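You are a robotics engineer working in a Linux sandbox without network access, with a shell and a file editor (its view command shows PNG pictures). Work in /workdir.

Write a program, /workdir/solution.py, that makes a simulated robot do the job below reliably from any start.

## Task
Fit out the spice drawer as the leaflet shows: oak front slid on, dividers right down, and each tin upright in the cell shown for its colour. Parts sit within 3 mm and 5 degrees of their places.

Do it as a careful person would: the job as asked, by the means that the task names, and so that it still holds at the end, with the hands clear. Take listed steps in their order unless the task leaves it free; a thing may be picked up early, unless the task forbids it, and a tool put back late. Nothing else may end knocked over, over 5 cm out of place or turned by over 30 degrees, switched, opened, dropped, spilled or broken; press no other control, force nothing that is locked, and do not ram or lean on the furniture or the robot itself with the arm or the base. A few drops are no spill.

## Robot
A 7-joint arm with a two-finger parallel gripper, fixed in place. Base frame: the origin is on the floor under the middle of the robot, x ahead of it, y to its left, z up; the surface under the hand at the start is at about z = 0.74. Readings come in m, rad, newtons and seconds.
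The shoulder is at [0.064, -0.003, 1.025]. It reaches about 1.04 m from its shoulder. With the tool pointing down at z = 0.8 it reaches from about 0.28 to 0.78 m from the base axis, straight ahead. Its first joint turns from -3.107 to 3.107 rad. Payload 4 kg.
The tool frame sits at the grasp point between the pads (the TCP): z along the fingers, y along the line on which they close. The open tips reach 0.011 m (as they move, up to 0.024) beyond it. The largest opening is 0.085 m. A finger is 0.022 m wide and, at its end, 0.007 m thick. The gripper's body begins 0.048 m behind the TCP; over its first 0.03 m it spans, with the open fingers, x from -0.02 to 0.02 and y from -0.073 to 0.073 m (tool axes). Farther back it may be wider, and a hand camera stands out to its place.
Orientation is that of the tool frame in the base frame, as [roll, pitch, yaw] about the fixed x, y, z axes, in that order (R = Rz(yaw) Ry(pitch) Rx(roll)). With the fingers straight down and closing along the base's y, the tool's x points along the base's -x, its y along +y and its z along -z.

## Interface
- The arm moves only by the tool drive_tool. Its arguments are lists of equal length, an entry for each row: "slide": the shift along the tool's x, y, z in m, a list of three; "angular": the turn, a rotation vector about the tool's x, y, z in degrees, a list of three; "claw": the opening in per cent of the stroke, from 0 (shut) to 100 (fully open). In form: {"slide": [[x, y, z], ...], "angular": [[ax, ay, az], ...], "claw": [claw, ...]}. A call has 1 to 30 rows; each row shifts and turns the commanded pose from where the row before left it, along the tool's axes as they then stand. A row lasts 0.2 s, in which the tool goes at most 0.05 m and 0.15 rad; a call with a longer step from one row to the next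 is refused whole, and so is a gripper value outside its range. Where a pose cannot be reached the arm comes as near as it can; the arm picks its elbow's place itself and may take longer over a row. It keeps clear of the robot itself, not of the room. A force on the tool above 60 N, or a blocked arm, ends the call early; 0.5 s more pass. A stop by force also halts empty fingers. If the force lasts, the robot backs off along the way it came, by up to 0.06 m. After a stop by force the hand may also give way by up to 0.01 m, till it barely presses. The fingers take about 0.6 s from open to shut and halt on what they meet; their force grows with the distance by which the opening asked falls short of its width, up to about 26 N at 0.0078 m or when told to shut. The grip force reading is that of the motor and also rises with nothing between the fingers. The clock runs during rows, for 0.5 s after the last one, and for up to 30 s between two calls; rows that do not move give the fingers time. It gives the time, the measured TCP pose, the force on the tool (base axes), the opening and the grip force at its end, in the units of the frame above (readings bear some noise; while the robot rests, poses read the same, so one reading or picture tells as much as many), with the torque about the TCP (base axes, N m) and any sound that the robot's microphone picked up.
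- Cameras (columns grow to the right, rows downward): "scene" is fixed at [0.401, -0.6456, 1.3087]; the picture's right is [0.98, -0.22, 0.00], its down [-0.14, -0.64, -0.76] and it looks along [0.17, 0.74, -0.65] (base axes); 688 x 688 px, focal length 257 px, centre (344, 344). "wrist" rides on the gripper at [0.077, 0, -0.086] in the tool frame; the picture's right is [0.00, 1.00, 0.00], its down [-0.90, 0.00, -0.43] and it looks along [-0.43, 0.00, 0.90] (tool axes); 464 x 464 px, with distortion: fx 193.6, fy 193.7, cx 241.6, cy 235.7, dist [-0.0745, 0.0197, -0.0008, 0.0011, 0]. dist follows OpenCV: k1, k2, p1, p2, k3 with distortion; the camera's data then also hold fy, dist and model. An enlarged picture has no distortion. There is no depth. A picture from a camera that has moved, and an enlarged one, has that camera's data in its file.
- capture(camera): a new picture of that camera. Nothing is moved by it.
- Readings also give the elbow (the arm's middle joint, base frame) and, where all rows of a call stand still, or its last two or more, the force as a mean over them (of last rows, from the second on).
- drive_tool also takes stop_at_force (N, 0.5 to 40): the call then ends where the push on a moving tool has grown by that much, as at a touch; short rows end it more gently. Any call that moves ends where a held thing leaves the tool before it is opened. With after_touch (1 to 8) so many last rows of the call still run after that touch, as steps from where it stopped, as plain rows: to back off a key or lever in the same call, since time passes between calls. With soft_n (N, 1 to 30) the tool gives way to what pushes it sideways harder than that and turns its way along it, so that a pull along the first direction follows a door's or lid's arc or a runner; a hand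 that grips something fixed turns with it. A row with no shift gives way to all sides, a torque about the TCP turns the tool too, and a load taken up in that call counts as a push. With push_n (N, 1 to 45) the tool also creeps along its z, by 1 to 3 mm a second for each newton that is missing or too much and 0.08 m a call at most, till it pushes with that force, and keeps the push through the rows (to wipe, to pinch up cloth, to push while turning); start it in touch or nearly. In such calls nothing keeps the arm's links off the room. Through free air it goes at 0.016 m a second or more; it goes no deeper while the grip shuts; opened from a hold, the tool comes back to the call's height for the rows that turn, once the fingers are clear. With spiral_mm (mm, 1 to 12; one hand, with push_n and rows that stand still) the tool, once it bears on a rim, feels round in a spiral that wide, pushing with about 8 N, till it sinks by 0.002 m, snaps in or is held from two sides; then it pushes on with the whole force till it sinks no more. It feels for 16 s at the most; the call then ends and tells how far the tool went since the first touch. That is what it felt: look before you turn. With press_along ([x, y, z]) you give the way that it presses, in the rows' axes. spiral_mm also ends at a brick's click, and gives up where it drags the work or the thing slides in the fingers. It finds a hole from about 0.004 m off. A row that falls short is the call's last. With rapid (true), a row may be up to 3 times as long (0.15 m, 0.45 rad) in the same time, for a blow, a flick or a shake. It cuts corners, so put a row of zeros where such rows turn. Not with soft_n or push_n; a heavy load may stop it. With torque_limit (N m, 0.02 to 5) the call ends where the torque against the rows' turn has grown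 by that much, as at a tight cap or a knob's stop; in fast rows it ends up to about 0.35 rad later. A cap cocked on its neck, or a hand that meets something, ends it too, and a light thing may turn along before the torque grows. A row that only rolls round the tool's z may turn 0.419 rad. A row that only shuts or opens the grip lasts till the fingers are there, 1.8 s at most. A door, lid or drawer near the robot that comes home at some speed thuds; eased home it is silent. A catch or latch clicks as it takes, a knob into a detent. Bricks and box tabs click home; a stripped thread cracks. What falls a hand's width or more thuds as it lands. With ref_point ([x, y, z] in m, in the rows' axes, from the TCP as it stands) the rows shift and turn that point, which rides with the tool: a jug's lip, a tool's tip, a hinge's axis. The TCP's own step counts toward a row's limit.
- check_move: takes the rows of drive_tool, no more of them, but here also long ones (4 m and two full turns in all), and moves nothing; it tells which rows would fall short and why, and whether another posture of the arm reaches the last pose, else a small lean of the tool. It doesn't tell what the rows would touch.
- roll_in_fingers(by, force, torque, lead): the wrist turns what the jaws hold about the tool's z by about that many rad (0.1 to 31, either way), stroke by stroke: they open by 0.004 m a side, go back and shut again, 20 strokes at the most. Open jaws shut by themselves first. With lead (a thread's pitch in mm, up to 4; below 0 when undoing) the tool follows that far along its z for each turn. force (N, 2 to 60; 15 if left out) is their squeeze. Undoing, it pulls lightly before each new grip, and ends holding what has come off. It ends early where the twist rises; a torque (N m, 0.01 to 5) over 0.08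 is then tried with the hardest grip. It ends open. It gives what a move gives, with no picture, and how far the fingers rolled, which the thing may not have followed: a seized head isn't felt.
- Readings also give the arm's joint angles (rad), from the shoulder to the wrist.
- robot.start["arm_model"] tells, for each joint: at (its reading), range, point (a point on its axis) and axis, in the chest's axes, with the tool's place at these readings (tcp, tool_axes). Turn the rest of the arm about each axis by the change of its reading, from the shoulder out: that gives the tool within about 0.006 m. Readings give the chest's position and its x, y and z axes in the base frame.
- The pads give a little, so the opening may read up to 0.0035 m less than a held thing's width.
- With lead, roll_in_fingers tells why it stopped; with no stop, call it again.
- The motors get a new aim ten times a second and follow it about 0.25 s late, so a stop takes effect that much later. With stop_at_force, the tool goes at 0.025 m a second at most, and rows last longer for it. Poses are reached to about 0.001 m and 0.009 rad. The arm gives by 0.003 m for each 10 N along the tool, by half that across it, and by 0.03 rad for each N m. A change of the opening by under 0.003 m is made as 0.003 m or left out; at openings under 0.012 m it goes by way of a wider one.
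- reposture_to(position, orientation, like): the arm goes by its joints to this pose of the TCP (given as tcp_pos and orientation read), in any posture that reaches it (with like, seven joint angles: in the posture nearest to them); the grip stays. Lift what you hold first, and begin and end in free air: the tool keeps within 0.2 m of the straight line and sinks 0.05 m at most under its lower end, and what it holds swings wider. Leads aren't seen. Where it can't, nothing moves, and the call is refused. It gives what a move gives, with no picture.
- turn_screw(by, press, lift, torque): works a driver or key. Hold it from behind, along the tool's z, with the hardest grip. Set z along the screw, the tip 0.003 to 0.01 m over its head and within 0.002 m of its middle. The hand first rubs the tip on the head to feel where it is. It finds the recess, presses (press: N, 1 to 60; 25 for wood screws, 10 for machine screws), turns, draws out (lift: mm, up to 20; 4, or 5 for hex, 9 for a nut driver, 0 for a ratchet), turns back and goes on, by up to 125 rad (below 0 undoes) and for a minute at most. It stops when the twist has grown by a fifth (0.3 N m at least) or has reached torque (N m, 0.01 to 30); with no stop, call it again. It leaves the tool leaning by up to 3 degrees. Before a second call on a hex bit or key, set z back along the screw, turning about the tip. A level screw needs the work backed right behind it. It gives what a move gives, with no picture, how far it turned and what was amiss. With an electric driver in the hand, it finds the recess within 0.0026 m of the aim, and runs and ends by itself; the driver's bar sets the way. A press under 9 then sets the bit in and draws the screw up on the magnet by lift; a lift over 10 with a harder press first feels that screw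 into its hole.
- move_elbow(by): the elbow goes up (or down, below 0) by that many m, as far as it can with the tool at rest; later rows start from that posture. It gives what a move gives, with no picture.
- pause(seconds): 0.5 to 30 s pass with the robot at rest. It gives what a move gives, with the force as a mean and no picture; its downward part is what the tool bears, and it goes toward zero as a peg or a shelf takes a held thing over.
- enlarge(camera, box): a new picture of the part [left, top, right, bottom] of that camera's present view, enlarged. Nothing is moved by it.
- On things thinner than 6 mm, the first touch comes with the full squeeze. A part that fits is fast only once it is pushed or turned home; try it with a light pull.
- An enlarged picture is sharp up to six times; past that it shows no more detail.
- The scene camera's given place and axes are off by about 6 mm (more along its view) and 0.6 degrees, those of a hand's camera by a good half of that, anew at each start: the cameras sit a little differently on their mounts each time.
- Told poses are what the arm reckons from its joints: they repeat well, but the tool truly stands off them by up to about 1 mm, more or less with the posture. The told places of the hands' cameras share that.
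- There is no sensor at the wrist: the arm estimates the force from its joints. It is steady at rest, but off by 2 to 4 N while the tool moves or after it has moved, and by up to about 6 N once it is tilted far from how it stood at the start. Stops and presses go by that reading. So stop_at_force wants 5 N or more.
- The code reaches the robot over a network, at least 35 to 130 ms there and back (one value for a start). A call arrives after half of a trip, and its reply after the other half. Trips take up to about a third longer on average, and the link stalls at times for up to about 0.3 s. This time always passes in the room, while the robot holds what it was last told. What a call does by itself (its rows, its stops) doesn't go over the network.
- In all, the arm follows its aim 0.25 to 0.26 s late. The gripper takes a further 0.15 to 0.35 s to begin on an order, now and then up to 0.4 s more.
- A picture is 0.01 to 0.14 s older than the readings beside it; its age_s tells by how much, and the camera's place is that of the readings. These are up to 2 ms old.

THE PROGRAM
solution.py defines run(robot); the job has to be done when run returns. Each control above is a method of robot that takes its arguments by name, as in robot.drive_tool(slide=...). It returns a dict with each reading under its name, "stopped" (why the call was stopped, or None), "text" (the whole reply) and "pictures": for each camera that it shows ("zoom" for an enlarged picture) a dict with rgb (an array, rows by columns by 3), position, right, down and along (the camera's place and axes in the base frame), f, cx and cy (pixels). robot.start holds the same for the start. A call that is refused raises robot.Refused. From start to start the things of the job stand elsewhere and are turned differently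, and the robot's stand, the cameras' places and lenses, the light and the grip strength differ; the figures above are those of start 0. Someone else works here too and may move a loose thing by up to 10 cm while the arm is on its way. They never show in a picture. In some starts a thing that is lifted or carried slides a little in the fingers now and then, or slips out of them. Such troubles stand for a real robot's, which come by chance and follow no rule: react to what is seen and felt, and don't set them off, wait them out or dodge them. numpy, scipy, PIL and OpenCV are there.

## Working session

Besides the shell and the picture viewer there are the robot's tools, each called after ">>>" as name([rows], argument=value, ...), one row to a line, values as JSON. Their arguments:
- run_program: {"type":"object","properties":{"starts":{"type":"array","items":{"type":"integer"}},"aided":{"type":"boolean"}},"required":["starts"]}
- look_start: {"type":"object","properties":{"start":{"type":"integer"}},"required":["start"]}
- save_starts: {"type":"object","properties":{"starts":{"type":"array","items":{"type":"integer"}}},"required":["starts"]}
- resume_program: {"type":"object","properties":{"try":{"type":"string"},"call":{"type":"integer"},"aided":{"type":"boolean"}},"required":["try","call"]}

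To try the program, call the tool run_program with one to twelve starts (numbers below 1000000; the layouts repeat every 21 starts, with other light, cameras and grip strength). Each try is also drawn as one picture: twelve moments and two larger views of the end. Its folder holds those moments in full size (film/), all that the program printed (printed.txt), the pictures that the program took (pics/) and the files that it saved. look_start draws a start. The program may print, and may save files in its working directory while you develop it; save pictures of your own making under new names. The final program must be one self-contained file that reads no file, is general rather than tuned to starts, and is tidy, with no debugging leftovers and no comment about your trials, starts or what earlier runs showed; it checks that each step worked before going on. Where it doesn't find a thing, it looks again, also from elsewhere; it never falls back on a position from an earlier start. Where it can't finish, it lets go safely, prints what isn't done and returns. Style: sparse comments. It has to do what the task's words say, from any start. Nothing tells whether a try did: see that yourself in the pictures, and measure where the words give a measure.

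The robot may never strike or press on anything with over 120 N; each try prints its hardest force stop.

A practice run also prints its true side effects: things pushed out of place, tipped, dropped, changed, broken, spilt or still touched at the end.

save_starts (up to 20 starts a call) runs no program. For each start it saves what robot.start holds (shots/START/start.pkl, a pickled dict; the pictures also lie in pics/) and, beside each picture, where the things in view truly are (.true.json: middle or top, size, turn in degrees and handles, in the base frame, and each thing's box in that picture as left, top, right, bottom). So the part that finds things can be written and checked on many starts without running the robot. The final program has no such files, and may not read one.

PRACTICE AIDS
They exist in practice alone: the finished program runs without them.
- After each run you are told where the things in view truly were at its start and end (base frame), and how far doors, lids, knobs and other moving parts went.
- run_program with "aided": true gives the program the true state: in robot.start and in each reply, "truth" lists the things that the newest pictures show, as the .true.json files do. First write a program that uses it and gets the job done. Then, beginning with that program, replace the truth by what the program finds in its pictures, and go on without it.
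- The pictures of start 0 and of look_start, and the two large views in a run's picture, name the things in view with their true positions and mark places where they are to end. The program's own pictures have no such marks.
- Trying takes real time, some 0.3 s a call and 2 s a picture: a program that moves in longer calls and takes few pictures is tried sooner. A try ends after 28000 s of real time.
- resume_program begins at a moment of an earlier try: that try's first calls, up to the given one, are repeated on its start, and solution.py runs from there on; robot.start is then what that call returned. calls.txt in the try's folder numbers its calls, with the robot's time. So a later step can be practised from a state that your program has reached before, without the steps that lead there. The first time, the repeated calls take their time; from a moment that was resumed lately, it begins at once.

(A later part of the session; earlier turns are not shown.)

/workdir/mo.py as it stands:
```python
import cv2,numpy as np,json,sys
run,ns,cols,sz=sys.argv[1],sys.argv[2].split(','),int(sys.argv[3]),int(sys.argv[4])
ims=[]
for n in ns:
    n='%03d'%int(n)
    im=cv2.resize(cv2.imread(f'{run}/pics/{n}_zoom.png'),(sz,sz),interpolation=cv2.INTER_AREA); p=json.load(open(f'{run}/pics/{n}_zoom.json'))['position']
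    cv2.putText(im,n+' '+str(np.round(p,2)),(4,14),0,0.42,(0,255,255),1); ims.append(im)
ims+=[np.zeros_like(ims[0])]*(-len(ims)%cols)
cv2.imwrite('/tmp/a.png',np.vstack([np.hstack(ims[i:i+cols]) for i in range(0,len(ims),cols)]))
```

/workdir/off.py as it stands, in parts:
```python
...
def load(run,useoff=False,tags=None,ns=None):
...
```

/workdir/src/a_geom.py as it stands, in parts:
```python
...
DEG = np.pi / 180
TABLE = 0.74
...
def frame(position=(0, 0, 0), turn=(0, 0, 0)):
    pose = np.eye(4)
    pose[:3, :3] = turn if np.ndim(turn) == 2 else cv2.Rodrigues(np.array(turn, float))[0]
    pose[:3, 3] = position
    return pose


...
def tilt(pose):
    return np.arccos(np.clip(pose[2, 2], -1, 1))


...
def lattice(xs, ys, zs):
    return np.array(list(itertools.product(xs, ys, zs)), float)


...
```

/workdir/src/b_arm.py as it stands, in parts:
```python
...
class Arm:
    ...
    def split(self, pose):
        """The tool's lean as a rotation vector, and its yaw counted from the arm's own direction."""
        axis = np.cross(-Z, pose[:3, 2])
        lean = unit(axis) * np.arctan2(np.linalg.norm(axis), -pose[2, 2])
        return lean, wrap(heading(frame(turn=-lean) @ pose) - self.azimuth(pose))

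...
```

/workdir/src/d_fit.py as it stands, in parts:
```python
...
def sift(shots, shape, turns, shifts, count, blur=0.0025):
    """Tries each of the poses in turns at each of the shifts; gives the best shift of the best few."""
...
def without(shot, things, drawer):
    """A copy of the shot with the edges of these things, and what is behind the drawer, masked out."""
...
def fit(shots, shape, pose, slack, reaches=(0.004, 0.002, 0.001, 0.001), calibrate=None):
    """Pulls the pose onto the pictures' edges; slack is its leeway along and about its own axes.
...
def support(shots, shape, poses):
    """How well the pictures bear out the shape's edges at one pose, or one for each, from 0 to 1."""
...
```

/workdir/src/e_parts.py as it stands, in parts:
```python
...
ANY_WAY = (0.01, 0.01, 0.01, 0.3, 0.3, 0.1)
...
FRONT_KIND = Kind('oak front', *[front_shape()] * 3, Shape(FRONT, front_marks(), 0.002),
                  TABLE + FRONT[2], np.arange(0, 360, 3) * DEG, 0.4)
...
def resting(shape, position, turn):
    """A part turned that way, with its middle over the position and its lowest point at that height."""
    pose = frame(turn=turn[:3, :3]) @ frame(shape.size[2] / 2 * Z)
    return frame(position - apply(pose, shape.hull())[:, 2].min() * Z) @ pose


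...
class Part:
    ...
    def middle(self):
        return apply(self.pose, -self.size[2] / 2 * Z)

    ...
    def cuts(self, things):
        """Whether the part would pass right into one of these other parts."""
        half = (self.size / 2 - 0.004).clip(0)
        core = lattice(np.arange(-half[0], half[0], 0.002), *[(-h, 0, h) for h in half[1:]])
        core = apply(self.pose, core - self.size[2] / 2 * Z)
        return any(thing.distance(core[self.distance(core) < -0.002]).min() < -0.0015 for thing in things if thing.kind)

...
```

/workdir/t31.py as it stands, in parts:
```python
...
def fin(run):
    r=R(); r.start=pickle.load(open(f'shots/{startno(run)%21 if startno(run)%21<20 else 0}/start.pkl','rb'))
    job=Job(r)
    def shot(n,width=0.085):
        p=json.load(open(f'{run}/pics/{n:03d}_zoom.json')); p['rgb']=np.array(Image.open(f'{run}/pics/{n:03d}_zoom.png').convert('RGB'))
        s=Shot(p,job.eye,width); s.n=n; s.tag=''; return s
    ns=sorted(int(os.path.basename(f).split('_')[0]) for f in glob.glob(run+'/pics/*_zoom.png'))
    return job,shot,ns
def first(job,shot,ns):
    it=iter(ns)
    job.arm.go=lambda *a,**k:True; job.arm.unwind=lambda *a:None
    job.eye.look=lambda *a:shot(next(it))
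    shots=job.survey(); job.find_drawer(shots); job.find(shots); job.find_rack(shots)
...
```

>>> run_program(starts=[125,128,129,130,131,132,133,134,135,136,137,138])

```text
start 125: the program ran to its end; ended at 676 s after 367 calls; force stops 0; side effects: none; picture: runs/058_start125/film.png
truly, at the start (base frame, m): oak drawer front middle [0.684, -0.375, 0.786], turned 8.0 degrees; long divider middle [0.781, -0.06, 0.767], turned -89.0 degrees; short divider middle [0.705, -0.137, 0.767], turned -89.0 degrees; short divider middle [0.704, 0.015, 0.767], turned -89.0 degrees; short divider middle [0.743, -0.136, 0.767], turned -89.0 degrees; short divider middle [0.742, 0.016, 0.767], turned -89.0 degrees; cinnamon tin middle [0.618, 0.237, 0.782], turned -140.0 degrees; paprika tin middle [0.515, 0.119, 0.782], turned -75.0 degrees; turmeric tin middle [0.482, -0.427, 0.782], turned -17.0 degrees; thyme tin middle [0.704, 0.125, 0.782], turned -89.0 degrees; cloves tin middle [0.421, 0.169, 0.782], turned 157.0 degrees; ginger tin middle [0.707, -0.245, 0.782], turned -91.0 degrees; poppy seeds tin middle [0.74, 0.194, 0.782], turned -90.0 degrees; mace tin middle [0.612, 0.105, 0.782], turned -81.0 degrees; nutmeg tin middle [0.604, -0.349, 0.782], turned -61.0 degrees; juniper tin middle [0.429, -0.338, 0.782], turned -31.0 degrees
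truly, at the end (base frame, m): oak drawer front middle [0.572, -0.275, 0.787], turned -90.0 degrees; long divider middle [0.572, -0.108, 0.769], turned 90.0 degrees; short divider middle [0.572, -0.078, 0.769], turned 180.0 degrees; short divider middle [0.573, -0.198, 0.769], turned 180.0 degrees; short divider middle [0.573, -0.018, 0.769], turned -180.0 degrees; short divider middle [0.573, -0.138, 0.769], turned 180.0 degrees; cinnamon tin middle [0.604, 0.013, 0.789], turned -118.0 degrees; paprika tin middle [0.604, -0.048, 0.789], turned -135.0 degrees; turmeric tin middle [0.603, -0.109, 0.789], turned -17.0 degrees; thyme tin middle [0.602, -0.168, 0.789], turned -145.0 degrees; cloves tin middle [0.603, -0.227, 0.789], turned 87.0 degrees; ginger tin middle [0.542, 0.012, 0.789], turned -25.0 degrees; poppy seeds tin middle [0.542, -0.049, 0.789], turned -151.0 degrees; mace tin middle [0.542, -0.109, 0.789], turned -167.0 degrees; nutmeg tin middle [0.542, -0.168, 0.789], turned -73.0 degrees; juniper tin middle [0.542, -0.228, 0.789], turned -34.0 degrees
The drawer is fitted out.

start 128: the program ran to its end; ended at 671 s after 368 calls; force stops 0; side effects: none; picture: runs/058_start128/film.png
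truly, at the start (base frame, m): oak drawer front middle [0.775, -0.306, 0.786], turned 9.0 degrees; long divider middle [0.788, -0.021, 0.767], turned -90.0 degrees; short divider middle [0.712, -0.097, 0.767], turned -90.0 degrees; short divider middle [0.712, 0.055, 0.767], turned -90.0 degrees; short divider middle [0.75, -0.097, 0.767], turned -90.0 degrees; short divider middle [0.75, 0.055, 0.767], turned -90.0 degrees; cinnamon tin middle [0.649, 0.264, 0.782], turned 63.0 degrees; paprika tin middle [0.508, 0.16, 0.782], turned -129.0 degrees; turmeric tin middle [0.479, -0.436, 0.782], turned -60.0 degrees; thyme tin middle [0.728, 0.168, 0.782], turned -81.0 degrees; cloves tin middle [0.419, 0.277, 0.782], turned -52.0 degrees; ginger tin middle [0.664, -0.307, 0.782], turned -153.0 degrees; poppy seeds tin middle [0.745, 0.242, 0.782], turned -81.0 degrees; mace tin middle [0.609, 0.178, 0.782], turned -102.0 degrees; nutmeg tin middle [0.539, -0.304, 0.782], turned -74.0 degrees; juniper tin middle [0.45, -0.283, 0.782], turned -80.0 degrees
truly, at the end (base frame, m): oak drawer front middle [0.572, -0.226, 0.787], turned -90.0 degrees; long divider middle [0.572, -0.059, 0.769], turned 90.0 degrees; short divider middle [0.572, -0.029, 0.769], turned 180.0 degrees; short divider middle [0.572, -0.149, 0.769], turned -180.0 degrees; short divider middle [0.572, 0.031, 0.769], turned -180.0 degrees; short divider middle [0.572, -0.089, 0.769], turned -180.0 degrees; cinnamon tin middle [0.603, 0.061, 0.789], turned 84.0 degrees; paprika tin middle [0.603, 0.002, 0.789], turned -104.0 degrees; turmeric tin middle [0.603, -0.059, 0.789], turned -59.0 degrees; thyme tin middle [0.602, -0.119, 0.789], turned -155.0 degrees; cloves tin middle [0.601,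 -0.179, 0.789], turned -135.0 degrees; ginger tin middle [0.542, 0.062, 0.789], turned -81.0 degrees; poppy seeds tin middle [0.542, 0.002, 0.789], turned -55.0 degrees; mace tin middle [0.542, -0.06, 0.789], turned -165.0 degrees; nutmeg tin middle [0.541, -0.119, 0.789], turned -86.0 degrees; juniper tin middle [0.543, -0.179, 0.789], turned -89.0 degrees
The drawer is fitted out.

start 129: the program ran to its end; ended at 869 s after 464 calls; force stops 0; side effects: none; picture: runs/058_start129/film.png
truly, at the start (base frame, m): oak drawer front middle [0.753, -0.295, 0.786], turned 37.0 degrees; long divider middle [0.766, 0.046, 0.767], turned -94.0 degrees; short divider middle [0.685, -0.024, 0.767], turned -94.0 degrees; short divider middle [0.695, 0.127, 0.767], turned -94.0 degrees; short divider middle [0.723, -0.027, 0.767], turned -94.0 degrees; short divider middle [0.733, 0.125, 0.767], turned -94.0 degrees; cinnamon tin middle [0.608, 0.315, 0.782], turned -124.0 degrees; paprika tin middle [0.538, 0.208, 0.782], turned -90.0 degrees; turmeric tin middle [0.429, -0.255, 0.782], turned -84.0 degrees; thyme tin middle [0.702, 0.233, 0.782], turned -74.0 degrees; cloves tin middle [0.464, 0.339, 0.782], turned -37.0 degrees; ginger tin middle [0.615, -0.238, 0.782], turned -102.0 degrees; poppy seeds tin middle [0.683, 0.316, 0.782], turned -94.0 degrees; mace tin middle [0.624, 0.22, 0.782], turned -92.0 degrees; nutmeg tin middle [0.603, -0.365, 0.782], turned -94.0 degrees; juniper tin middle [0.509, -0.292, 0.782], turned -33.0 degrees
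truly, at the end (base frame, m): oak drawer front middle [0.57, -0.175, 0.787], turned -90.0 degrees; long divider middle [0.57, -0.008, 0.769], turned 90.0 degrees; short divider middle [0.57, -0.038, 0.769], turned 180.0 degrees; short divider middle [0.571, 0.082, 0.769], turned 180.0 degrees; short divider middle [0.571, 0.022, 0.769], turned 180.0 degrees; short divider middle [0.57, -0.098, 0.769], turned 180.0 degrees; cinnamon tin middle [0.602, 0.113, 0.789], turned -109.0 degrees; paprika tin middle [0.601, 0.052, 0.789], turned -68.0 degrees; turmeric tin middle [0.601, -0.009, 0.789], turned -94.0 degrees; thyme tin middle [0.602, -0.069, 0.789], turned -140.0 degrees; cloves tin middle [0.601, -0.127, 0.789], turned -122.0 degrees; ginger tin middle [0.541, 0.113, 0.789], turned -25.0 degrees; poppy seeds tin middle [0.541, 0.052, 0.789], turned -77.0 degrees; mace tin middle [0.54, -0.008, 0.789], turned -159.0 degrees; nutmeg tin middle [0.539, -0.069, 0.789], turned -108.0 degrees; juniper tin middle [0.54, -0.128, 0.789], turned -45.0 degrees
oak front: a tin has been moved
oak front: the oak front is not in its place
The drawer is fitted out.

start 130: the program ran to its end; ended at 663 s after 367 calls; force stops 0; side effects: none; picture: runs/058_start130/film.png
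truly, at the start (base frame, m): oak drawer front middle [0.739, -0.37, 0.786], turned -16.0 degrees; long divider middle [0.768, -0.081, 0.767], turned -91.0 degrees; short divider middle [0.691, -0.156, 0.767], turned -91.0 degrees; short divider middle [0.693, -0.004, 0.767], turned -91.0 degrees; short divider middle [0.729, -0.157, 0.767], turned -91.0 degrees; short divider middle [0.731, -0.005, 0.767], turned -91.0 degrees; cinnamon tin middle [0.687, 0.218, 0.782], turned -113.0 degrees; paprika tin middle [0.571, 0.102, 0.782], turned -134.0 degrees; turmeric tin middle [0.494, -0.435, 0.782], turned 55.0 degrees; thyme tin middle [0.753, 0.119, 0.782], turned -48.0 degrees; cloves tin middle [0.601, 0.215, 0.782], turned -58.0 degrees; ginger tin middle [0.631, -0.339, 0.782], turned -132.0 degrees; poppy seeds tin middle [0.767, 0.205, 0.782], turned -15.0 degrees; mace tin middle [0.667, 0.129, 0.782], turned -70.0 degrees; nutmeg tin middle [0.595, -0.436, 0.782], turned -50.0 degrees; juniper tin middle [0.504, -0.352, 0.782], turned -145.0 degrees
truly, at the end (base frame, m): oak drawer front middle [0.572, -0.274, 0.787], turned -90.0 degrees; long divider middle [0.572, -0.107, 0.769], turned 90.0 degrees; short divider middle [0.571, -0.076, 0.769], turned 180.0 degrees; short divider middle [0.572, -0.197, 0.769], turned -180.0 degrees; short divider middle [0.572, -0.016, 0.769], turned -180.0 degrees; short divider middle [0.571, -0.137, 0.769], turned 180.0 degrees; cinnamon tin middle [0.603, 0.014, 0.789], turned -87.0 degrees; paprika tin middle [0.602, -0.047, 0.789], turned 125.0 degrees; turmeric tin middle [0.603, -0.106, 0.789], turned 56.0 degrees; thyme tin middle [0.603, -0.166, 0.789], turned -103.0 degrees; cloves tin middle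 [0.602, -0.227, 0.789], turned -124.0 degrees; ginger tin middle [0.541, 0.014, 0.789], turned -26.0 degrees; poppy seeds tin middle [0.543, -0.047, 0.789], turned -76.0 degrees; mace tin middle [0.541, -0.106, 0.789], turned -127.0 degrees; nutmeg tin middle [0.542, -0.167, 0.789], turned -55.0 degrees; juniper tin middle [0.542, -0.227, 0.789], turned -151.0 degrees
The drawer is fitted out.

start 131: the program ran to its end; ended at 701 s after 397 calls; force stops 0; side effects: none; picture: runs/058_start131/film.png
truly, at the start (base frame, m): oak drawer front middle [0.757, -0.377, 0.786], turned -4.0 degrees; long divider middle [0.774, -0.068, 0.767], turned -79.0 degrees; short divider middle [0.715, -0.157, 0.767], turned -79.0 degrees; short divider middle [0.685, -0.008, 0.767], turned -79.0 degrees; short divider middle [0.752, -0.15, 0.767], turned -79.0 degrees; short divider middle [0.722, -0.001, 0.767], turned -79.0 degrees; cinnamon tin middle [0.634, 0.244, 0.782], turned -95.0 degrees; paprika tin middle [0.395, 0.049, 0.782], turned -102.0 degrees; turmeric tin middle [0.491, -0.484, 0.782], turned -70.0 degrees; thyme tin middle [0.743, 0.135, 0.782], turned -82.0 degrees; cloves tin middle [0.564, 0.212, 0.782], turned -87.0 degrees; ginger tin middle [0.687, -0.316, 0.782], turned -126.0 degrees; poppy seeds tin middle [0.713, 0.226, 0.782], turned -77.0 degrees; mace tin middle [0.632, 0.127, 0.782], turned -87.0 degrees; nutmeg tin middle [0.694, -0.397, 0.782], turned -82.0 degrees; juniper tin middle [0.491, -0.405, 0.782], turned -87.0 degrees
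truly, at the end (base frame, m): oak drawer front middle [0.575, -0.276, 0.787], turned -90.0 degrees; long divider middle [0.575, -0.109, 0.769], turned 90.0 degrees; short divider middle [0.575, -0.2, 0.769], turned 179.0 degrees; short divider middle [0.576, -0.02, 0.769], turned 180.0 degrees; short divider middle [0.575, -0.139, 0.769], turned 180.0 degrees; short divider middle [0.575, -0.08, 0.769], turned 180.0 degrees; cinnamon tin middle [0.608, 0.011, 0.789], turned -73.0 degrees; paprika tin middle [0.608, -0.05, 0.789], turned -156.0 degrees; turmeric tin middle [0.606, -0.11, 0.789], turned -67.0 degrees; thyme tin middle [0.606, -0.17, 0.789], turned -139.0 degrees; cloves tin middle [0.605, -0.229, 0.789], turned 160.0 degrees; ginger tin middle [0.546, 0.011, 0.789], turned -55.0 degrees; poppy seeds tin middle [0.547, -0.049, 0.789], turned -142.0 degrees; mace tin middle [0.546, -0.11, 0.789], turned -131.0 degrees; nutmeg tin middle [0.546, -0.171, 0.789], turned -95.0 degrees; juniper tin middle [0.544, -0.229, 0.789], turned -89.0 degrees
cloves tin: a tin has been moved
The drawer is fitted out.

start 132: the program ran to its end; ended at 870 s after 446 calls; force stops 0; side effects: none; picture: runs/058_start132/film.png
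truly, at the start (base frame, m): oak drawer front middle [0.795, -0.247, 0.786], turned -3.0 degrees; long divider middle [0.764, 0.026, 0.767], turned -79.0 degrees; short divider middle [0.704, -0.063, 0.767], turned -79.0 degrees; short divider middle [0.675, 0.086, 0.767], turned -79.0 degrees; short divider middle [0.742, -0.056, 0.767], turned -79.0 degrees; short divider middle [0.712, 0.093, 0.767], turned -79.0 degrees; cinnamon tin middle [0.614, 0.318, 0.782], turned -120.0 degrees; paprika tin middle [0.561, 0.217, 0.782], turned -96.0 degrees; turmeric tin middle [0.42, -0.277, 0.782], turned -130.0 degrees; thyme tin middle [0.722, 0.225, 0.782], turned -70.0 degrees; cloves tin middle [0.422, 0.247, 0.782], turned -65.0 degrees; ginger tin middle [0.615, -0.231, 0.782], turned -133.0 degrees; poppy seeds tin middle [0.713, 0.325, 0.782], turned -132.0 degrees; mace tin middle [0.637, 0.222, 0.782], turned -105.0 degrees; nutmeg tin middle [0.556, -0.365, 0.782], turned -49.0 degrees; juniper tin middle [0.397, -0.165, 0.782], turned 106.0 degrees
truly, at the end (base frame, m): oak drawer front middle [0.574, -0.178, 0.787], turned -90.0 degrees; long divider middle [0.574, -0.012, 0.769], turned 90.0 degrees; short divider middle [0.574, 0.078, 0.769], turned -180.0 degrees; short divider middle [0.574, -0.042, 0.769], turned -180.0 degrees; short divider middle [0.574, 0.018, 0.769], turned -180.0 degrees; short divider middle [0.574, -0.102, 0.769], turned -180.0 degrees; cinnamon tin middle [0.606, 0.108, 0.789], turned -105.0 degrees; paprika tin middle [0.605, 0.049, 0.789], turned -74.0 degrees; turmeric tin middle [0.605, -0.013, 0.789], turned -137.0 degrees; thyme tin middle [0.605, -0.072, 0.789], turned -134.0 degrees; cloves tin middle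 [0.605, -0.132, 0.789], turned -144.0 degrees; ginger tin middle [0.545, 0.108, 0.789], turned -5.0 degrees; poppy seeds tin middle [0.545, 0.049, 0.789], turned -114.0 degrees; mace tin middle [0.544, -0.013, 0.789], turned -178.0 degrees; nutmeg tin middle [0.545, -0.073, 0.789], turned -57.0 degrees; juniper tin middle [0.544, -0.133, 0.789], turned 88.0 degrees
short divider 2: the short divider slipped out of the fingers
The drawer is fitted out.

start 133: the program ran to its end; ended at 1860 s after 911 calls; force stops 0; side effects: none; picture: runs/058_start133/film.png
truly, at the start (base frame, m): oak drawer front middle [0.698, -0.365, 0.786], turned 13.0 degrees; long divider middle [0.793, -0.048, 0.767], turned -91.0 degrees; short divider middle [0.716, -0.122, 0.767], turned -91.0 degrees; short divider middle [0.719, 0.03, 0.767], turned -91.0 degrees; short divider middle [0.754, -0.123, 0.767], turned -91.0 degrees; short divider middle [0.757, 0.029, 0.767], turned -91.0 degrees; cinnamon tin middle [0.614, 0.286, 0.782], turned -131.0 degrees; paprika tin middle [0.52, 0.169, 0.782], turned -74.0 degrees; turmeric tin middle [0.43, -0.26, 0.782], turned -96.0 degrees; thyme tin middle [0.708, 0.159, 0.782], turned -66.0 degrees; cloves tin middle [0.431, 0.187, 0.782], turned 85.0 degrees; ginger tin middle [0.628, -0.302, 0.782], turned -100.0 degrees; poppy seeds tin middle [0.71, 0.257, 0.782], turned -122.0 degrees; mace tin middle [0.62, 0.165, 0.782], turned -84.0 degrees; nutmeg tin middle [0.484, -0.418, 0.782], turned 26.0 degrees; juniper tin middle [0.506, -0.302, 0.782], turned -27.0 degrees
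truly, at the end (base frame, m): oak drawer front middle [0.567, -0.227, 0.787], turned -91.0 degrees; long divider middle [0.569, -0.06, 0.769], turned 89.0 degrees; short divider middle [0.57, -0.03, 0.769], turned 179.0 degrees; short divider middle [0.569, -0.09, 0.769], turned 179.0 degrees; short divider middle [0.571, 0.031, 0.769], turned 179.0 degrees; short divider middle [0.568, -0.15, 0.769], turned 179.0 degrees; cinnamon tin middle [0.602, 0.06, 0.789], turned -70.0 degrees; paprika tin middle [0.6, 0.0, 0.789], turned -140.0 degrees; turmeric tin middle [0.599, -0.06, 0.789], turned -106.0 degrees; thyme tin middle [0.599, -0.119, 0.789], turned -126.0 degrees; cloves tin middle [0.598, -0.18, 0.789], turned -176.0 degrees; ginger tin middle [0.541, 0.062, 0.789], turned -27.0 degrees; poppy seeds tin middle [0.54, 0.001, 0.789], turned -99.0 degrees; mace tin middle [0.54, -0.06, 0.789], turned -140.0 degrees; nutmeg tin middle [0.538, -0.119, 0.789], turned 21.0 degrees; juniper tin middle [0.538, -0.179, 0.789], turned -37.0 degrees
cinnamon tin: a tin has been moved
cloves tin: the tin slipped out of the fingers
cloves tin: something is in the way of the tin
cloves tin: something is in the way of the tin
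cloves tin: something is in the way of the tin
cloves tin: something is in the way of the tin
cloves tin: something is in the way of the tin
ginger tin: something is in the way of the tin
ginger tin: something is in the way of the tin
ginger tin: something is in the way of the tin
ginger tin: something is in the way of the tin
The drawer is fitted out.

start 134: the program ran to its end; ended at 671 s after 376 calls; force stops 0; side effects: none; picture: runs/058_start134/film.png
truly, at the start (base frame, m): oak drawer front middle [0.705, -0.363, 0.786], turned -11.0 degrees; long divider middle [0.751, -0.069, 0.767], turned -91.0 degrees; short divider middle [0.674, -0.144, 0.767], turned -91.0 degrees; short divider middle [0.676, 0.008, 0.767], turned -91.0 degrees; short divider middle [0.712, -0.145, 0.767], turned -91.0 degrees; short divider middle [0.714, 0.007, 0.767], turned -91.0 degrees; cinnamon tin middle [0.507, 0.109, 0.782], turned -135.0 degrees; paprika tin middle [0.442, 0.016, 0.782], turned -68.0 degrees; turmeric tin middle [0.433, -0.444, 0.782], turned -73.0 degrees; thyme tin middle [0.743, 0.127, 0.782], turned -99.0 degrees; cloves tin middle [0.486, 0.195, 0.782], turned -24.0 degrees; ginger tin middle [0.615, -0.37, 0.782], turned -104.0 degrees; poppy seeds tin middle [0.705, 0.223, 0.782], turned -118.0 degrees; mace tin middle [0.624, 0.106, 0.782], turned -77.0 degrees; nutmeg tin middle [0.537, -0.418, 0.782], turned -70.0 degrees; juniper tin middle [0.461, -0.316, 0.782], turned -88.0 degrees
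truly, at the end (base frame, m): oak drawer front middle [0.571, -0.281, 0.787], turned -90.0 degrees; long divider middle [0.57, -0.114, 0.769], turned 90.0 degrees; short divider middle [0.57, -0.204, 0.769], turned 180.0 degrees; short divider middle [0.57, -0.145, 0.769], turned 0.0 degrees; short divider middle [0.57, -0.024, 0.769], turned 180.0 degrees; short divider middle [0.57, -0.084, 0.769], turned -180.0 degrees; cinnamon tin middle [0.602, 0.004, 0.789], turned -104.0 degrees; paprika tin middle [0.6, -0.055, 0.789], turned -115.0 degrees; turmeric tin middle [0.6, -0.115, 0.789], turned -68.0 degrees; thyme tin middle [0.6, -0.175, 0.789], turned -158.0 degrees; cloves tin middle [0.6, -0.235, 0.789], turned -93.0 degrees; ginger tin middle [0.541, 0.006, 0.789], turned -25.0 degrees; poppy seeds tin middle [0.54, -0.055, 0.789], turned 179.0 degrees; mace tin middle [0.541, -0.115, 0.789], turned -132.0 degrees; nutmeg tin middle [0.539, -0.175, 0.789], turned -73.0 degrees; juniper tin middle [0.54, -0.235, 0.789], turned -139.0 degrees
The drawer is fitted out.

start 135: the program ran to its end; ended at 646 s after 367 calls; force stops 0; side effects: none; picture: runs/058_start135/film.png
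truly, at the start (base frame, m): oak drawer front middle [0.729, -0.351, 0.786], turned -20.0 degrees; long divider middle [0.75, -0.035, 0.767], turned -91.0 degrees; short divider middle [0.673, -0.109, 0.767], turned -91.0 degrees; short divider middle [0.676, 0.043, 0.767], turned -91.0 degrees; short divider middle [0.711, -0.11, 0.767], turned -91.0 degrees; short divider middle [0.714, 0.042, 0.767], turned -91.0 degrees; cinnamon tin middle [0.622, 0.288, 0.782], turned -140.0 degrees; paprika tin middle [0.52, 0.169, 0.782], turned -78.0 degrees; turmeric tin middle [0.42, -0.336, 0.782], turned -106.0 degrees; thyme tin middle [0.714, 0.177, 0.782], turned -92.0 degrees; cloves tin middle [0.461, 0.287, 0.782], turned -58.0 degrees; ginger tin middle [0.635, -0.313, 0.782], turned -176.0 degrees; poppy seeds tin middle [0.723, 0.288, 0.782], turned -113.0 degrees; mace tin middle [0.62, 0.18, 0.782], turned -116.0 degrees; nutmeg tin middle [0.604, -0.428, 0.782], turned 25.0 degrees; juniper tin middle [0.547, -0.33, 0.782], turned -53.0 degrees
truly, at the end (base frame, m): oak drawer front middle [0.568, -0.225, 0.787], turned -90.0 degrees; long divider middle [0.568, -0.058, 0.769], turned 90.0 degrees; short divider middle [0.568, -0.148, 0.769], turned 180.0 degrees; short divider middle [0.569, -0.028, 0.769], turned 180.0 degrees; short divider middle [0.569, -0.088, 0.769], turned 180.0 degrees; short divider middle [0.569, 0.032, 0.769], turned 180.0 degrees; cinnamon tin middle [0.599, 0.063, 0.789], turned -122.0 degrees; paprika tin middle [0.598, 0.002, 0.789], turned -54.0 degrees; turmeric tin middle [0.599, -0.059, 0.789], turned -108.0 degrees; thyme tin middle [0.598, -0.118, 0.789], turned -153.0 degrees; cloves tin middle [0.598,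 -0.177, 0.789], turned -139.0 degrees; ginger tin middle [0.538, 0.061, 0.789], turned -103.0 degrees; poppy seeds tin middle [0.538, 0.002, 0.789], turned -92.0 degrees; mace tin middle [0.538, -0.058, 0.789], turned -179.0 degrees; nutmeg tin middle [0.538, -0.118, 0.789], turned 18.0 degrees; juniper tin middle [0.538, -0.178, 0.789], turned -64.0 degrees
The drawer is fitted out.

start 136: the program ran to its end; ended at 852 s after 288 calls; force stops 0; side effects: none; picture: runs/058_start136/film.png
truly, at the start (base frame, m): oak drawer front middle [0.711, -0.399, 0.786], turned -7.0 degrees; long divider middle [0.746, -0.053, 0.767], turned -89.0 degrees; short divider middle [0.67, -0.13, 0.767], turned -89.0 degrees; short divider middle [0.669, 0.022, 0.767], turned -89.0 degrees; short divider middle [0.708, -0.129, 0.767], turned -89.0 degrees; short divider middle [0.707, 0.023, 0.767], turned -89.0 degrees; cinnamon tin middle [0.603, 0.206, 0.782], turned -89.0 degrees; paprika tin middle [0.425, 0.091, 0.782], turned -92.0 degrees; turmeric tin middle [0.513, -0.486, 0.782], turned -43.0 degrees; thyme tin middle [0.688, 0.135, 0.782], turned -73.0 degrees; cloves tin middle [0.431, 0.202, 0.782], turned -33.0 degrees; ginger tin middle [0.624, -0.356, 0.782], turned -40.0 degrees; poppy seeds tin middle [0.794, 0.201, 0.782], turned -141.0 degrees; mace tin middle [0.609, 0.102, 0.782], turned -81.0 degrees; nutmeg tin middle [0.539, -0.39, 0.782], turned -86.0 degrees; juniper tin middle [0.435, -0.365, 0.782], turned -53.0 degrees
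truly, at the end (base frame, m): oak drawer front middle [0.555, -0.238, 0.827], turned -91.0 degrees; long divider middle [0.746, -0.053, 0.767], turned -89.0 degrees; short divider middle [0.67, -0.13, 0.767], turned -89.0 degrees; short divider middle [0.669, 0.022, 0.767], turned -89.0 degrees; short divider middle [0.708, -0.129, 0.767], turned -89.0 degrees; short divider middle [0.707, 0.023, 0.767], turned -89.0 degrees; cinnamon tin middle [0.603, 0.206, 0.782], turned -89.0 degrees; paprika tin middle [0.425, 0.091, 0.782], turned -92.0 degrees; turmeric tin middle [0.513, -0.486, 0.782], turned -43.0 degrees; thyme tin middle [0.688, 0.135, 0.782], turned -73.0 degrees; cloves tin middle [0.431, 0.202, 0.782], turned -33.0 degrees; ginger tin middle [0.624, -0.356, 0.782], turned -40.0 degrees; poppy seeds tin middle [0.794, 0.201, 0.782], turned -141.0 degrees; mace tin middle [0.609, 0.102, 0.782], turned -81.0 degrees; nutmeg tin middle [0.539, -0.39, 0.782], turned -86.0 degrees; juniper tin middle [0.435, -0.365, 0.782], turned -53.0 degrees
oak front: the oak front slipped out of the fingers
oak front: the oak front is not to be found
oak front: the oak front is not to be found
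oak front: the oak front is not to be found
Not done: oak front, long divider, short divider 1, short divider 2, short divider 3, short divider 4, cinnamon tin, paprika tin, turmeric tin, thyme tin, cloves tin, ginger tin, poppy seed tin, mace tin, nutmeg tin, juniper tin

start 137: the program ran to its end; ended at 697 s after 407 calls; force stops 0; side effects: none; picture: runs/058_start137/film.png
truly, at the start (base frame, m): oak drawer front middle [0.736, -0.18, 0.786], turned -29.0 degrees; long divider middle [0.755, 0.119, 0.767], turned -93.0 degrees; short divider middle [0.675, 0.047, 0.767], turned -93.0 degrees; short divider middle [0.683, 0.199, 0.767], turned -93.0 degrees; short divider middle [0.713, 0.045, 0.767], turned -93.0 degrees; short divider middle [0.721, 0.197, 0.767], turned -93.0 degrees; cinnamon tin middle [0.628, 0.447, 0.782], turned -123.0 degrees; paprika tin middle [0.434, 0.32, 0.782], turned -112.0 degrees; turmeric tin middle [0.466, -0.254, 0.782], turned -113.0 degrees; thyme tin middle [0.718, 0.318, 0.782], turned -45.0 degrees; cloves tin middle [0.512, 0.412, 0.782], turned -22.0 degrees; ginger tin middle [0.634, -0.135, 0.782], turned -137.0 degrees; poppy seeds tin middle [0.715, 0.453, 0.782], turned -136.0 degrees; mace tin middle [0.612, 0.287, 0.782], turned -91.0 degrees; nutmeg tin middle [0.588, -0.226, 0.782], turned -47.0 degrees; juniper tin middle [0.435, -0.033, 0.782], turned -20.0 degrees
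truly, at the end (base frame, m): oak drawer front middle [0.567, -0.075, 0.787], turned -90.0 degrees; long divider middle [0.566, 0.092, 0.769], turned -90.0 degrees; short divider middle [0.566, 0.182, 0.769], turned -180.0 degrees; short divider middle [0.567, 0.002, 0.769], turned -180.0 degrees; short divider middle [0.566, 0.122, 0.769], turned -180.0 degrees; short divider middle [0.566, 0.062, 0.769], turned -180.0 degrees; cinnamon tin middle [0.595, 0.213, 0.789], turned -116.0 degrees; paprika tin middle [0.596, 0.151, 0.789], turned -107.0 degrees; turmeric tin middle [0.597, 0.092, 0.789], turned -36.0 degrees; thyme tin middle [0.596, 0.033, 0.789], turned -25.0 degrees; cloves tin middle [0.597, -0.029, 0.789], turned -110.0 degrees; ginger tin middle [0.536, 0.212, 0.789], turned -34.0 degrees; poppy seeds tin middle [0.536, 0.151, 0.789], turned -126.0 degrees; mace tin middle [0.536, 0.091, 0.789], turned -119.0 degrees; nutmeg tin middle [0.536, 0.032, 0.789], turned 21.0 degrees; juniper tin middle [0.537, -0.028, 0.789], turned -71.0 degrees
juniper tin: the tin is no longer where it was
The drawer is fitted out.

start 138: the program ran to its end; ended at 699 s after 401 calls; force stops 0; side effects: none; picture: runs/058_start138/film.png
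truly, at the start (base frame, m): oak drawer front middle [0.704, -0.427, 0.786], turned -3.0 degrees; long divider middle [0.779, -0.141, 0.767], turned -83.0 degrees; short divider middle [0.713, -0.225, 0.767], turned -83.0 degrees; short divider middle [0.695, -0.074, 0.767], turned -83.0 degrees; short divider middle [0.751, -0.221, 0.767], turned -83.0 degrees; short divider middle [0.732, -0.07, 0.767], turned -83.0 degrees; cinnamon tin middle [0.488, 0.058, 0.782], turned -96.0 degrees; paprika tin middle [0.425, -0.026, 0.782], turned -81.0 degrees; turmeric tin middle [0.517, -0.543, 0.782], turned -107.0 degrees; thyme tin middle [0.686, 0.069, 0.782], turned -65.0 degrees; cloves tin middle [0.599, 0.18, 0.782], turned -89.0 degrees; ginger tin middle [0.641, -0.369, 0.782], turned -170.0 degrees; poppy seeds tin middle [0.753, 0.145, 0.782], turned 99.0 degrees; mace tin middle [0.608, 0.085, 0.782], turned -90.0 degrees; nutmeg tin middle [0.572, -0.451, 0.782], turned -69.0 degrees; juniper tin middle [0.463, -0.417, 0.782], turned -54.0 degrees
truly, at the end (base frame, m): oak drawer front middle [0.573, -0.324, 0.787], turned -90.0 degrees; long divider middle [0.574, -0.156, 0.769], turned 90.0 degrees; short divider middle [0.574, -0.186, 0.769], turned 180.0 degrees; short divider middle [0.574, -0.126, 0.769], turned 180.0 degrees; short divider middle [0.573, -0.246, 0.769], turned 180.0 degrees; short divider middle [0.574, -0.067, 0.769], turned 180.0 degrees; cinnamon tin middle [0.605, -0.037, 0.789], turned -149.0 degrees; paprika tin middle [0.605, -0.096, 0.789], turned -123.0 degrees; turmeric tin middle [0.604, -0.156, 0.789], turned -102.0 degrees; thyme tin middle [0.605, -0.217, 0.789], turned -116.0 degrees; cloves tin middle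 [0.603, -0.276, 0.789], turned -152.0 degrees; ginger tin middle [0.546, -0.036, 0.789], turned -153.0 degrees; poppy seeds tin middle [0.545, -0.095, 0.789], turned 43.0 degrees; mace tin middle [0.543, -0.156, 0.789], turned -144.0 degrees; nutmeg tin middle [0.543, -0.216, 0.789], turned -73.0 degrees; juniper tin middle [0.543, -0.275, 0.789], turned -53.0 degrees
poppy seed tin: the tin is no longer where it was
The drawer is fitted out.
```

```bash
cd /workdir && cat > ls_pics.py <<'E'
import json,glob,numpy as np,sys
run,a,b=sys.argv[1],int(sys.argv[2]),int(sys.argv[3])
for n in sorted(int(f.split('/')[-1].split('_')[0]) for f in glob.glob(run+'/pics/*_zoom.json')):
    if a<=n<=b:
        d=json.load(open(f'{run}/pics/{n:03d}_zoom.json'))
        print(n,'S' if d['position'][2]>1.17 and round(d['f'])==289 else np.round(d['position'],2),end=' | ')
print()
E
python3 ls_pics.py runs/058_start136 30 130; python3 ls_pics.py runs/058_start133 300 520; python3 ls_pics.py runs/058_start129 30 200
```

```text
31 [ 0.57 -0.3   0.97] | 35 [ 0.69 -0.38  1.  ] | 36 [ 0.69 -0.38  1.  ] | 45 [ 0.72 -0.28  1.  ] | 47 [ 0.62 -0.2   1.02] | 56 S | 58 S | 60 S | 63 S | 65 S | 67 S | 70 S | 72 S | 75 [ 0.58 -0.23  1.01] | 77 [ 0.73 -0.18  1.01] | 80 [ 0.62 -0.05  1.01] | 82 [ 0.59 -0.12  1.01] | 85 [ 0.73 -0.03  1.01] | 87 [0.6  0.07 1.01] | 90 [ 0.66 -0.06  1.01] | 92 [0.79 0.04 1.01] | 94 [0.65 0.13 1.01] | 98 [ 0.48 -0.32  1.14] | 100 [ 0.64 -0.3   1.14] | 102 [ 0.57 -0.16  1.14] | 107 S | 109 S | 111 S | 113 S | 116 S | 118 S | 120 S | 122 S | 125 [ 0.66 -0.06  1.01] | 127 [0.79 0.04 1.01] | 129 [0.65 0.13 1.01] | 
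304 [0.78 0.18 1.03] | 307 [ 0.65 -0.17  1.01] | 312 [ 0.6  -0.12  1.  ] | 314 [0.5  0.22 0.96] | 315 [0.5  0.22 0.96] | 323 [0.5  0.22 1.03] | 330 S | 332 S | 334 S | 336 S | 338 S | 341 S | 343 S | 345 S | 347 [ 0.49 -0.66  0.98] | 349 [ 0.63 -0.69  1.03] | 351 [ 0.63 -0.54  0.98] | 353 [ 0.51 -0.65  0.98] | 356 [ 0.65 -0.68  1.03] | 358 [ 0.65 -0.53  0.98] | 360 [ 0.48 -0.19  0.97] | 362 [ 0.63 -0.    0.97] | 364 [0.45 0.15 0.97] | 372 S | 374 S | 376 S | 378 S | 380 S | 382 S | 384 S | 386 S | 389 [ 0.49 -0.66  0.98] | 391 [ 0.63 -0.69  1.03] | 393 [ 0.63 -0.54  0.99] | 395 [ 0.51 -0.65  0.98] | 397 [ 0.65 -0.68  1.03] | 399 [ 0.65 -0.53  0.98] | 401 [ 0.54 -0.26  1.01] | 403 [ 0.7  -0.21  1.01] | 406 [ 0.6  -0.08  1.01] | 408 [ 0.48 -0.19  0.97] | 410 [ 0.63 -0.    0.97] | 412 [0.45 0.15 0.97] | 420 S | 422 S | 424 S | 426 S | 428 S | 430 S | 432 S | 434 S | 436 [ 0.49 -0.66  0.98] | 438 [ 0.63 -0.69  1.03] | 440 [ 0.63 -0.54  0.98] | 442 [ 0.54 -0.26  1.  ] | 445 [ 0.7  -0.21  1.  ] | 447 [ 0.6  -0.08  1.  ] | 450 [ 0.51 -0.65  0.98] | 452 [ 0.65 -0.68  1.03] | 454 [ 0.65 -0.53  0.98] | 456 [ 0.48 -0.19  0.97] | 458 [ 0.63 -0.    0.97] | 460 [0.45 0.15 0.97] | 468 S | 470 S | 472 S | 474 S | 476 S | 478 S | 480 S | 482 S | 484 [ 0.49 -0.66  0.99] | 486 [ 0.63 -0.69  1.03] | 489 [ 0.63 -0.54  0.99] | 491 [ 0.51 -0.65  0.98] | 493 [ 0.65 -0.68  1.03] | 495 [ 0.65 -0.53  0.98] | 497 [ 0.54 -0.26  1.  ] | 499 [ 0.7  -0.21  1.  ] | 501 [ 0.6  -0.08  1.  ] | 503 [ 0.48 -0.19  0.97] | 505 [0.63 0.   0.97] | 507 [0.45 0.15 0.97] | 515 S | 517 S | 519 S | 
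31 [ 0.57 -0.2   0.97] | 35 [ 0.73 -0.28  0.98] | 36 [ 0.73 -0.28  0.98] | 45 [ 0.69 -0.22  1.02] | 47 [ 0.6  -0.11  1.03] | 61 S | 63 S | 65 S | 68 S | 70 S | 72 S | 75 S | 77 S | 80 [ 0.73 -0.28  0.98] | 81 [ 0.73 -0.28  0.98] | 89 [ 0.68 -0.23  1.02] | 92 [ 0.6  -0.11  1.03] | 96 [ 0.57 -0.22  1.  ] | 102 S | 104 S | 106 S | 108 S | 111 S | 113 S | 115 S | 117 S | 120 [ 0.6  -0.07  1.01] | 122 [0.73 0.04 1.01] | 124 [0.59 0.12 1.01] | 127 [ 0.61 -0.04  1.01] | 129 [0.73 0.06 1.01] | 131 [0.59 0.14 1.01] | 134 [ 0.61 -0.02  1.01] | 136 [0.73 0.09 1.01] | 138 [0.59 0.17 1.01] | 142 [ 0.49 -0.23  1.07] | 144 [ 0.65 -0.19  1.07] | 146 [ 0.54 -0.05  1.07] | 149 [ 0.55 -0.15  1.07] | 150 [ 0.55 -0.15  1.07] | 157 [ 0.63 -0.15  1.04] | 159 [ 0.59 -0.11  1.04] | 163 [ 0.65 -0.18  0.98] | 174 [ 0.57 -0.22  1.  ] | 176 [0.77 0.05 0.97] | 177 [0.77 0.05 0.97] | 185 [0.77 0.12 0.99] | 188 [ 0.57 -0.09  0.94] | 200 [ 0.57 -0.01  0.96] | 
```

```bash
cd /workdir && python3 mo.py runs/058_start136 47,58,75,98,100,102 3 420 && cp /tmp/a.png /tmp/b.png && python3 mo.py runs/058_start133 332,360,362,364,408,410 3 420
```

```text
(no output)
```

View /tmp/b.png

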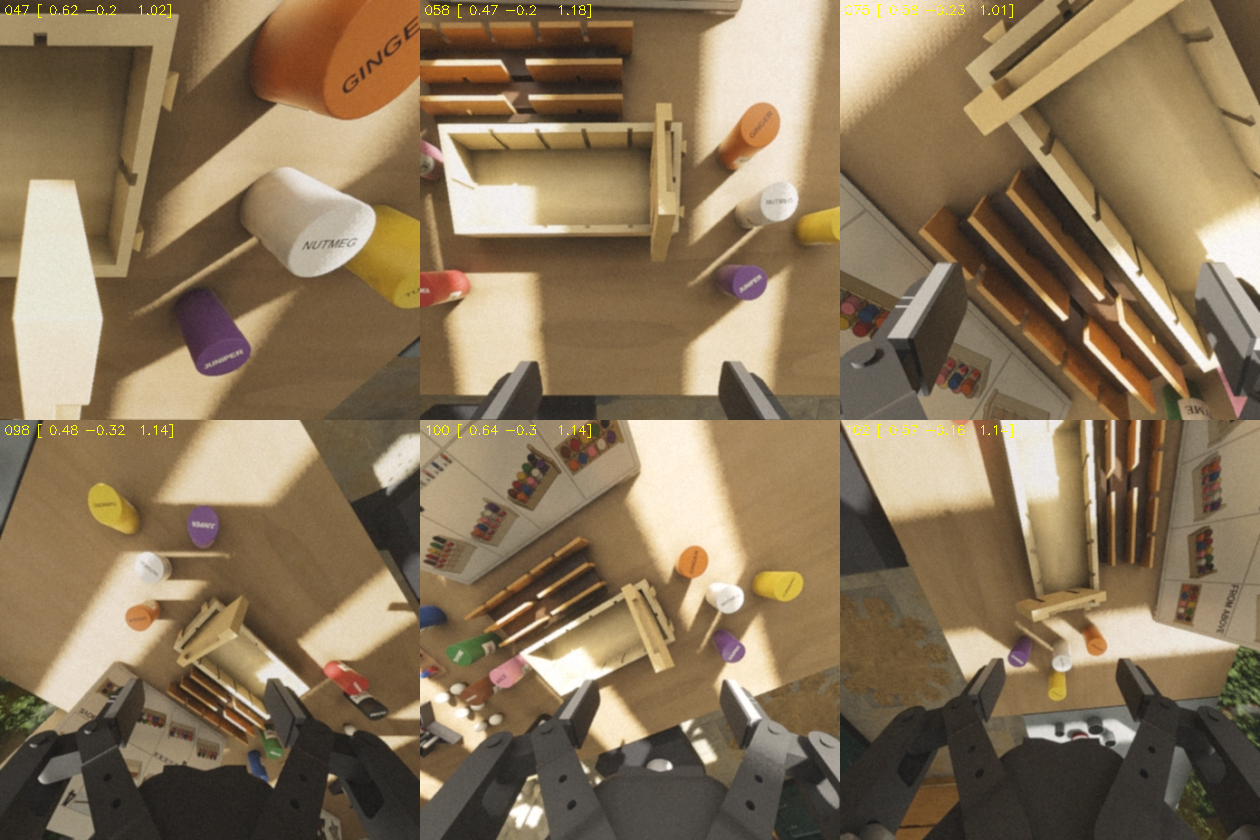

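View /tmp/a.png

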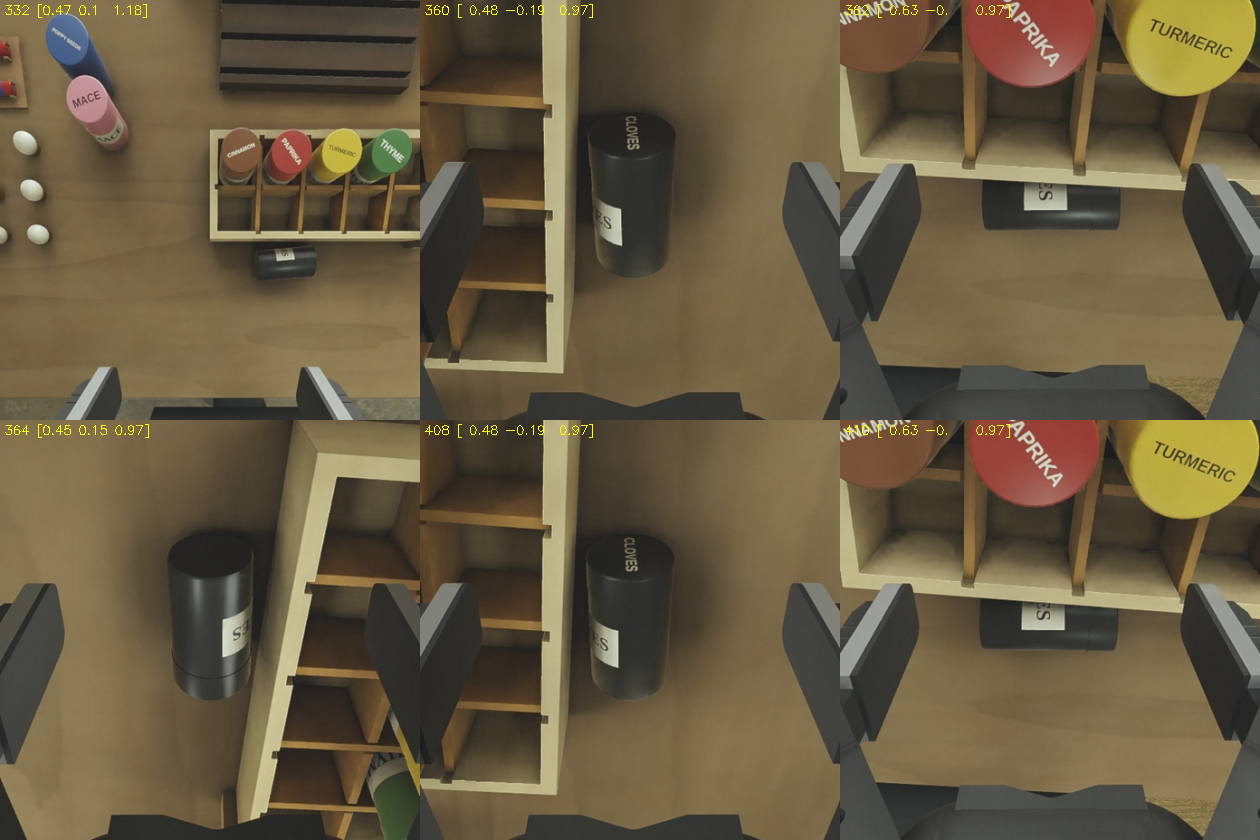

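```bash
cd /workdir && cp -r src src_bak12 && cat > t35.py <<'E'
from t31 import *
job,shot,ns=fin('runs/058_start136'); first(job,shot,ns)
front=[p for p in job.loose if p.kind is FRONT_KIND][0]; job.loose.remove(front)
former=Part(FRONT_KIND,frame((0.569,-0.276,0.96)))
far=[shot(n) for n in (56,58,60,63,65,67,70,72)]; close=[shot(n) for n in (98,100,102)]
things=job.things(); kind=FRONT_KIND; shape=kind.whole
for name,S in (('far',far),('close',close)):
  shots=[without(s,things,job.drawer) for s in S]
  for ang,cell,blur,roll in ((0.028,0.008,0.004,22.5),(0.024,0.008,0.003,22.5),(0.032,0.01,0.005,30)):
    t=time.time(); step=ang/shape.size[0]; spot=np.r_[former.middle()[:2],TABLE]
    A=lattice(np.arange(0,np.pi,step),step*np.r_[-4:0,1:5],np.arange(90,-89,-roll)*DEG)
    turns=[resting(shape,spot,r) for r in Rotation.from_euler('ZYX',A).as_matrix()]
    span=np.arange(-0.1,0.101,cell); shifts=lattice(span,span,np.arange(0.002,0.07,cell))
    G=sift(shots,shape,turns,shifts,24,blur); t1=time.time()-t
    P=[Part(kind,fit(shots,shape,g,ANY_WAY,(0.008,0.004,0.002,0.001)),shape) for g in G]
    print(name,ang,len(turns),len(shifts),round(t1,1),[int(np.linalg.norm(p.middle()-[0.555,-0.238,0.827])*1e3) for p in P])
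    best=max(P,key=lambda p:support(shots,shape,p.pose)); print('   ',best.middle(),round(tilt(best.pose)/DEG),round(support(shots,shape,best.pose),2),best.cuts(things))
E
python3 t35.py
```

```text
far 0.028 1152 6084 36.6 [0, 13, 83, 0, 0, 25, 11, 2, 78, 19, 65, 18, 61, 76, 17, 46, 65, 7, 65, 1, 36, 72, 18, 77]
    [ 0.5547 -0.2372  0.8275] 31 0.57 False
far 0.024 1344 6084 47.1 [0, 0, 14, 83, 0, 3, 18, 1, 21, 19, 78, 68, 8, 84, 60, 73, 74, 56, 5, 65, 75, 51, 19, 51]
    [ 0.5547 -0.2372  0.8275] 31 0.57 False
far 0.032 768 3087 11.4 [0, 1, 3, 86, 16, 11, 14, 0, 76, 4, 11, 18, 6, 56, 18, 20, 39, 21, 55, 71, 13, 57, 28, 34]
    [ 0.5547 -0.2372  0.8276] 30 0.57 False
close 0.028 1152 6084 24.5 [12, 1, 8, 104, 67, 101, 131, 36, 104, 26, 15, 36, 82, 1, 18, 113, 78, 18, 114, 111, 61, 41, 102, 25]
    [ 0.5546 -0.2369  0.8268] 30 0.61 False
close 0.024 1344 6084 25.5 [1, 0, 8, 16, 60, 1, 15, 97, 28, 105, 103, 104, 131, 11, 27, 8, 115, 115, 14, 80, 14, 111, 35, 72]
    [ 0.5546 -0.2369  0.8268] 30 0.61 False
close 0.032 768 3087 8.4 [1, 1, 1, 100, 100, 131, 37, 77, 32, 105, 97, 86, 10, 67, 31, 82, 52, 90, 32, 80, 101, 20, 104, 74]
    [ 0.5546 -0.2369  0.8268] 30 0.61 False
```

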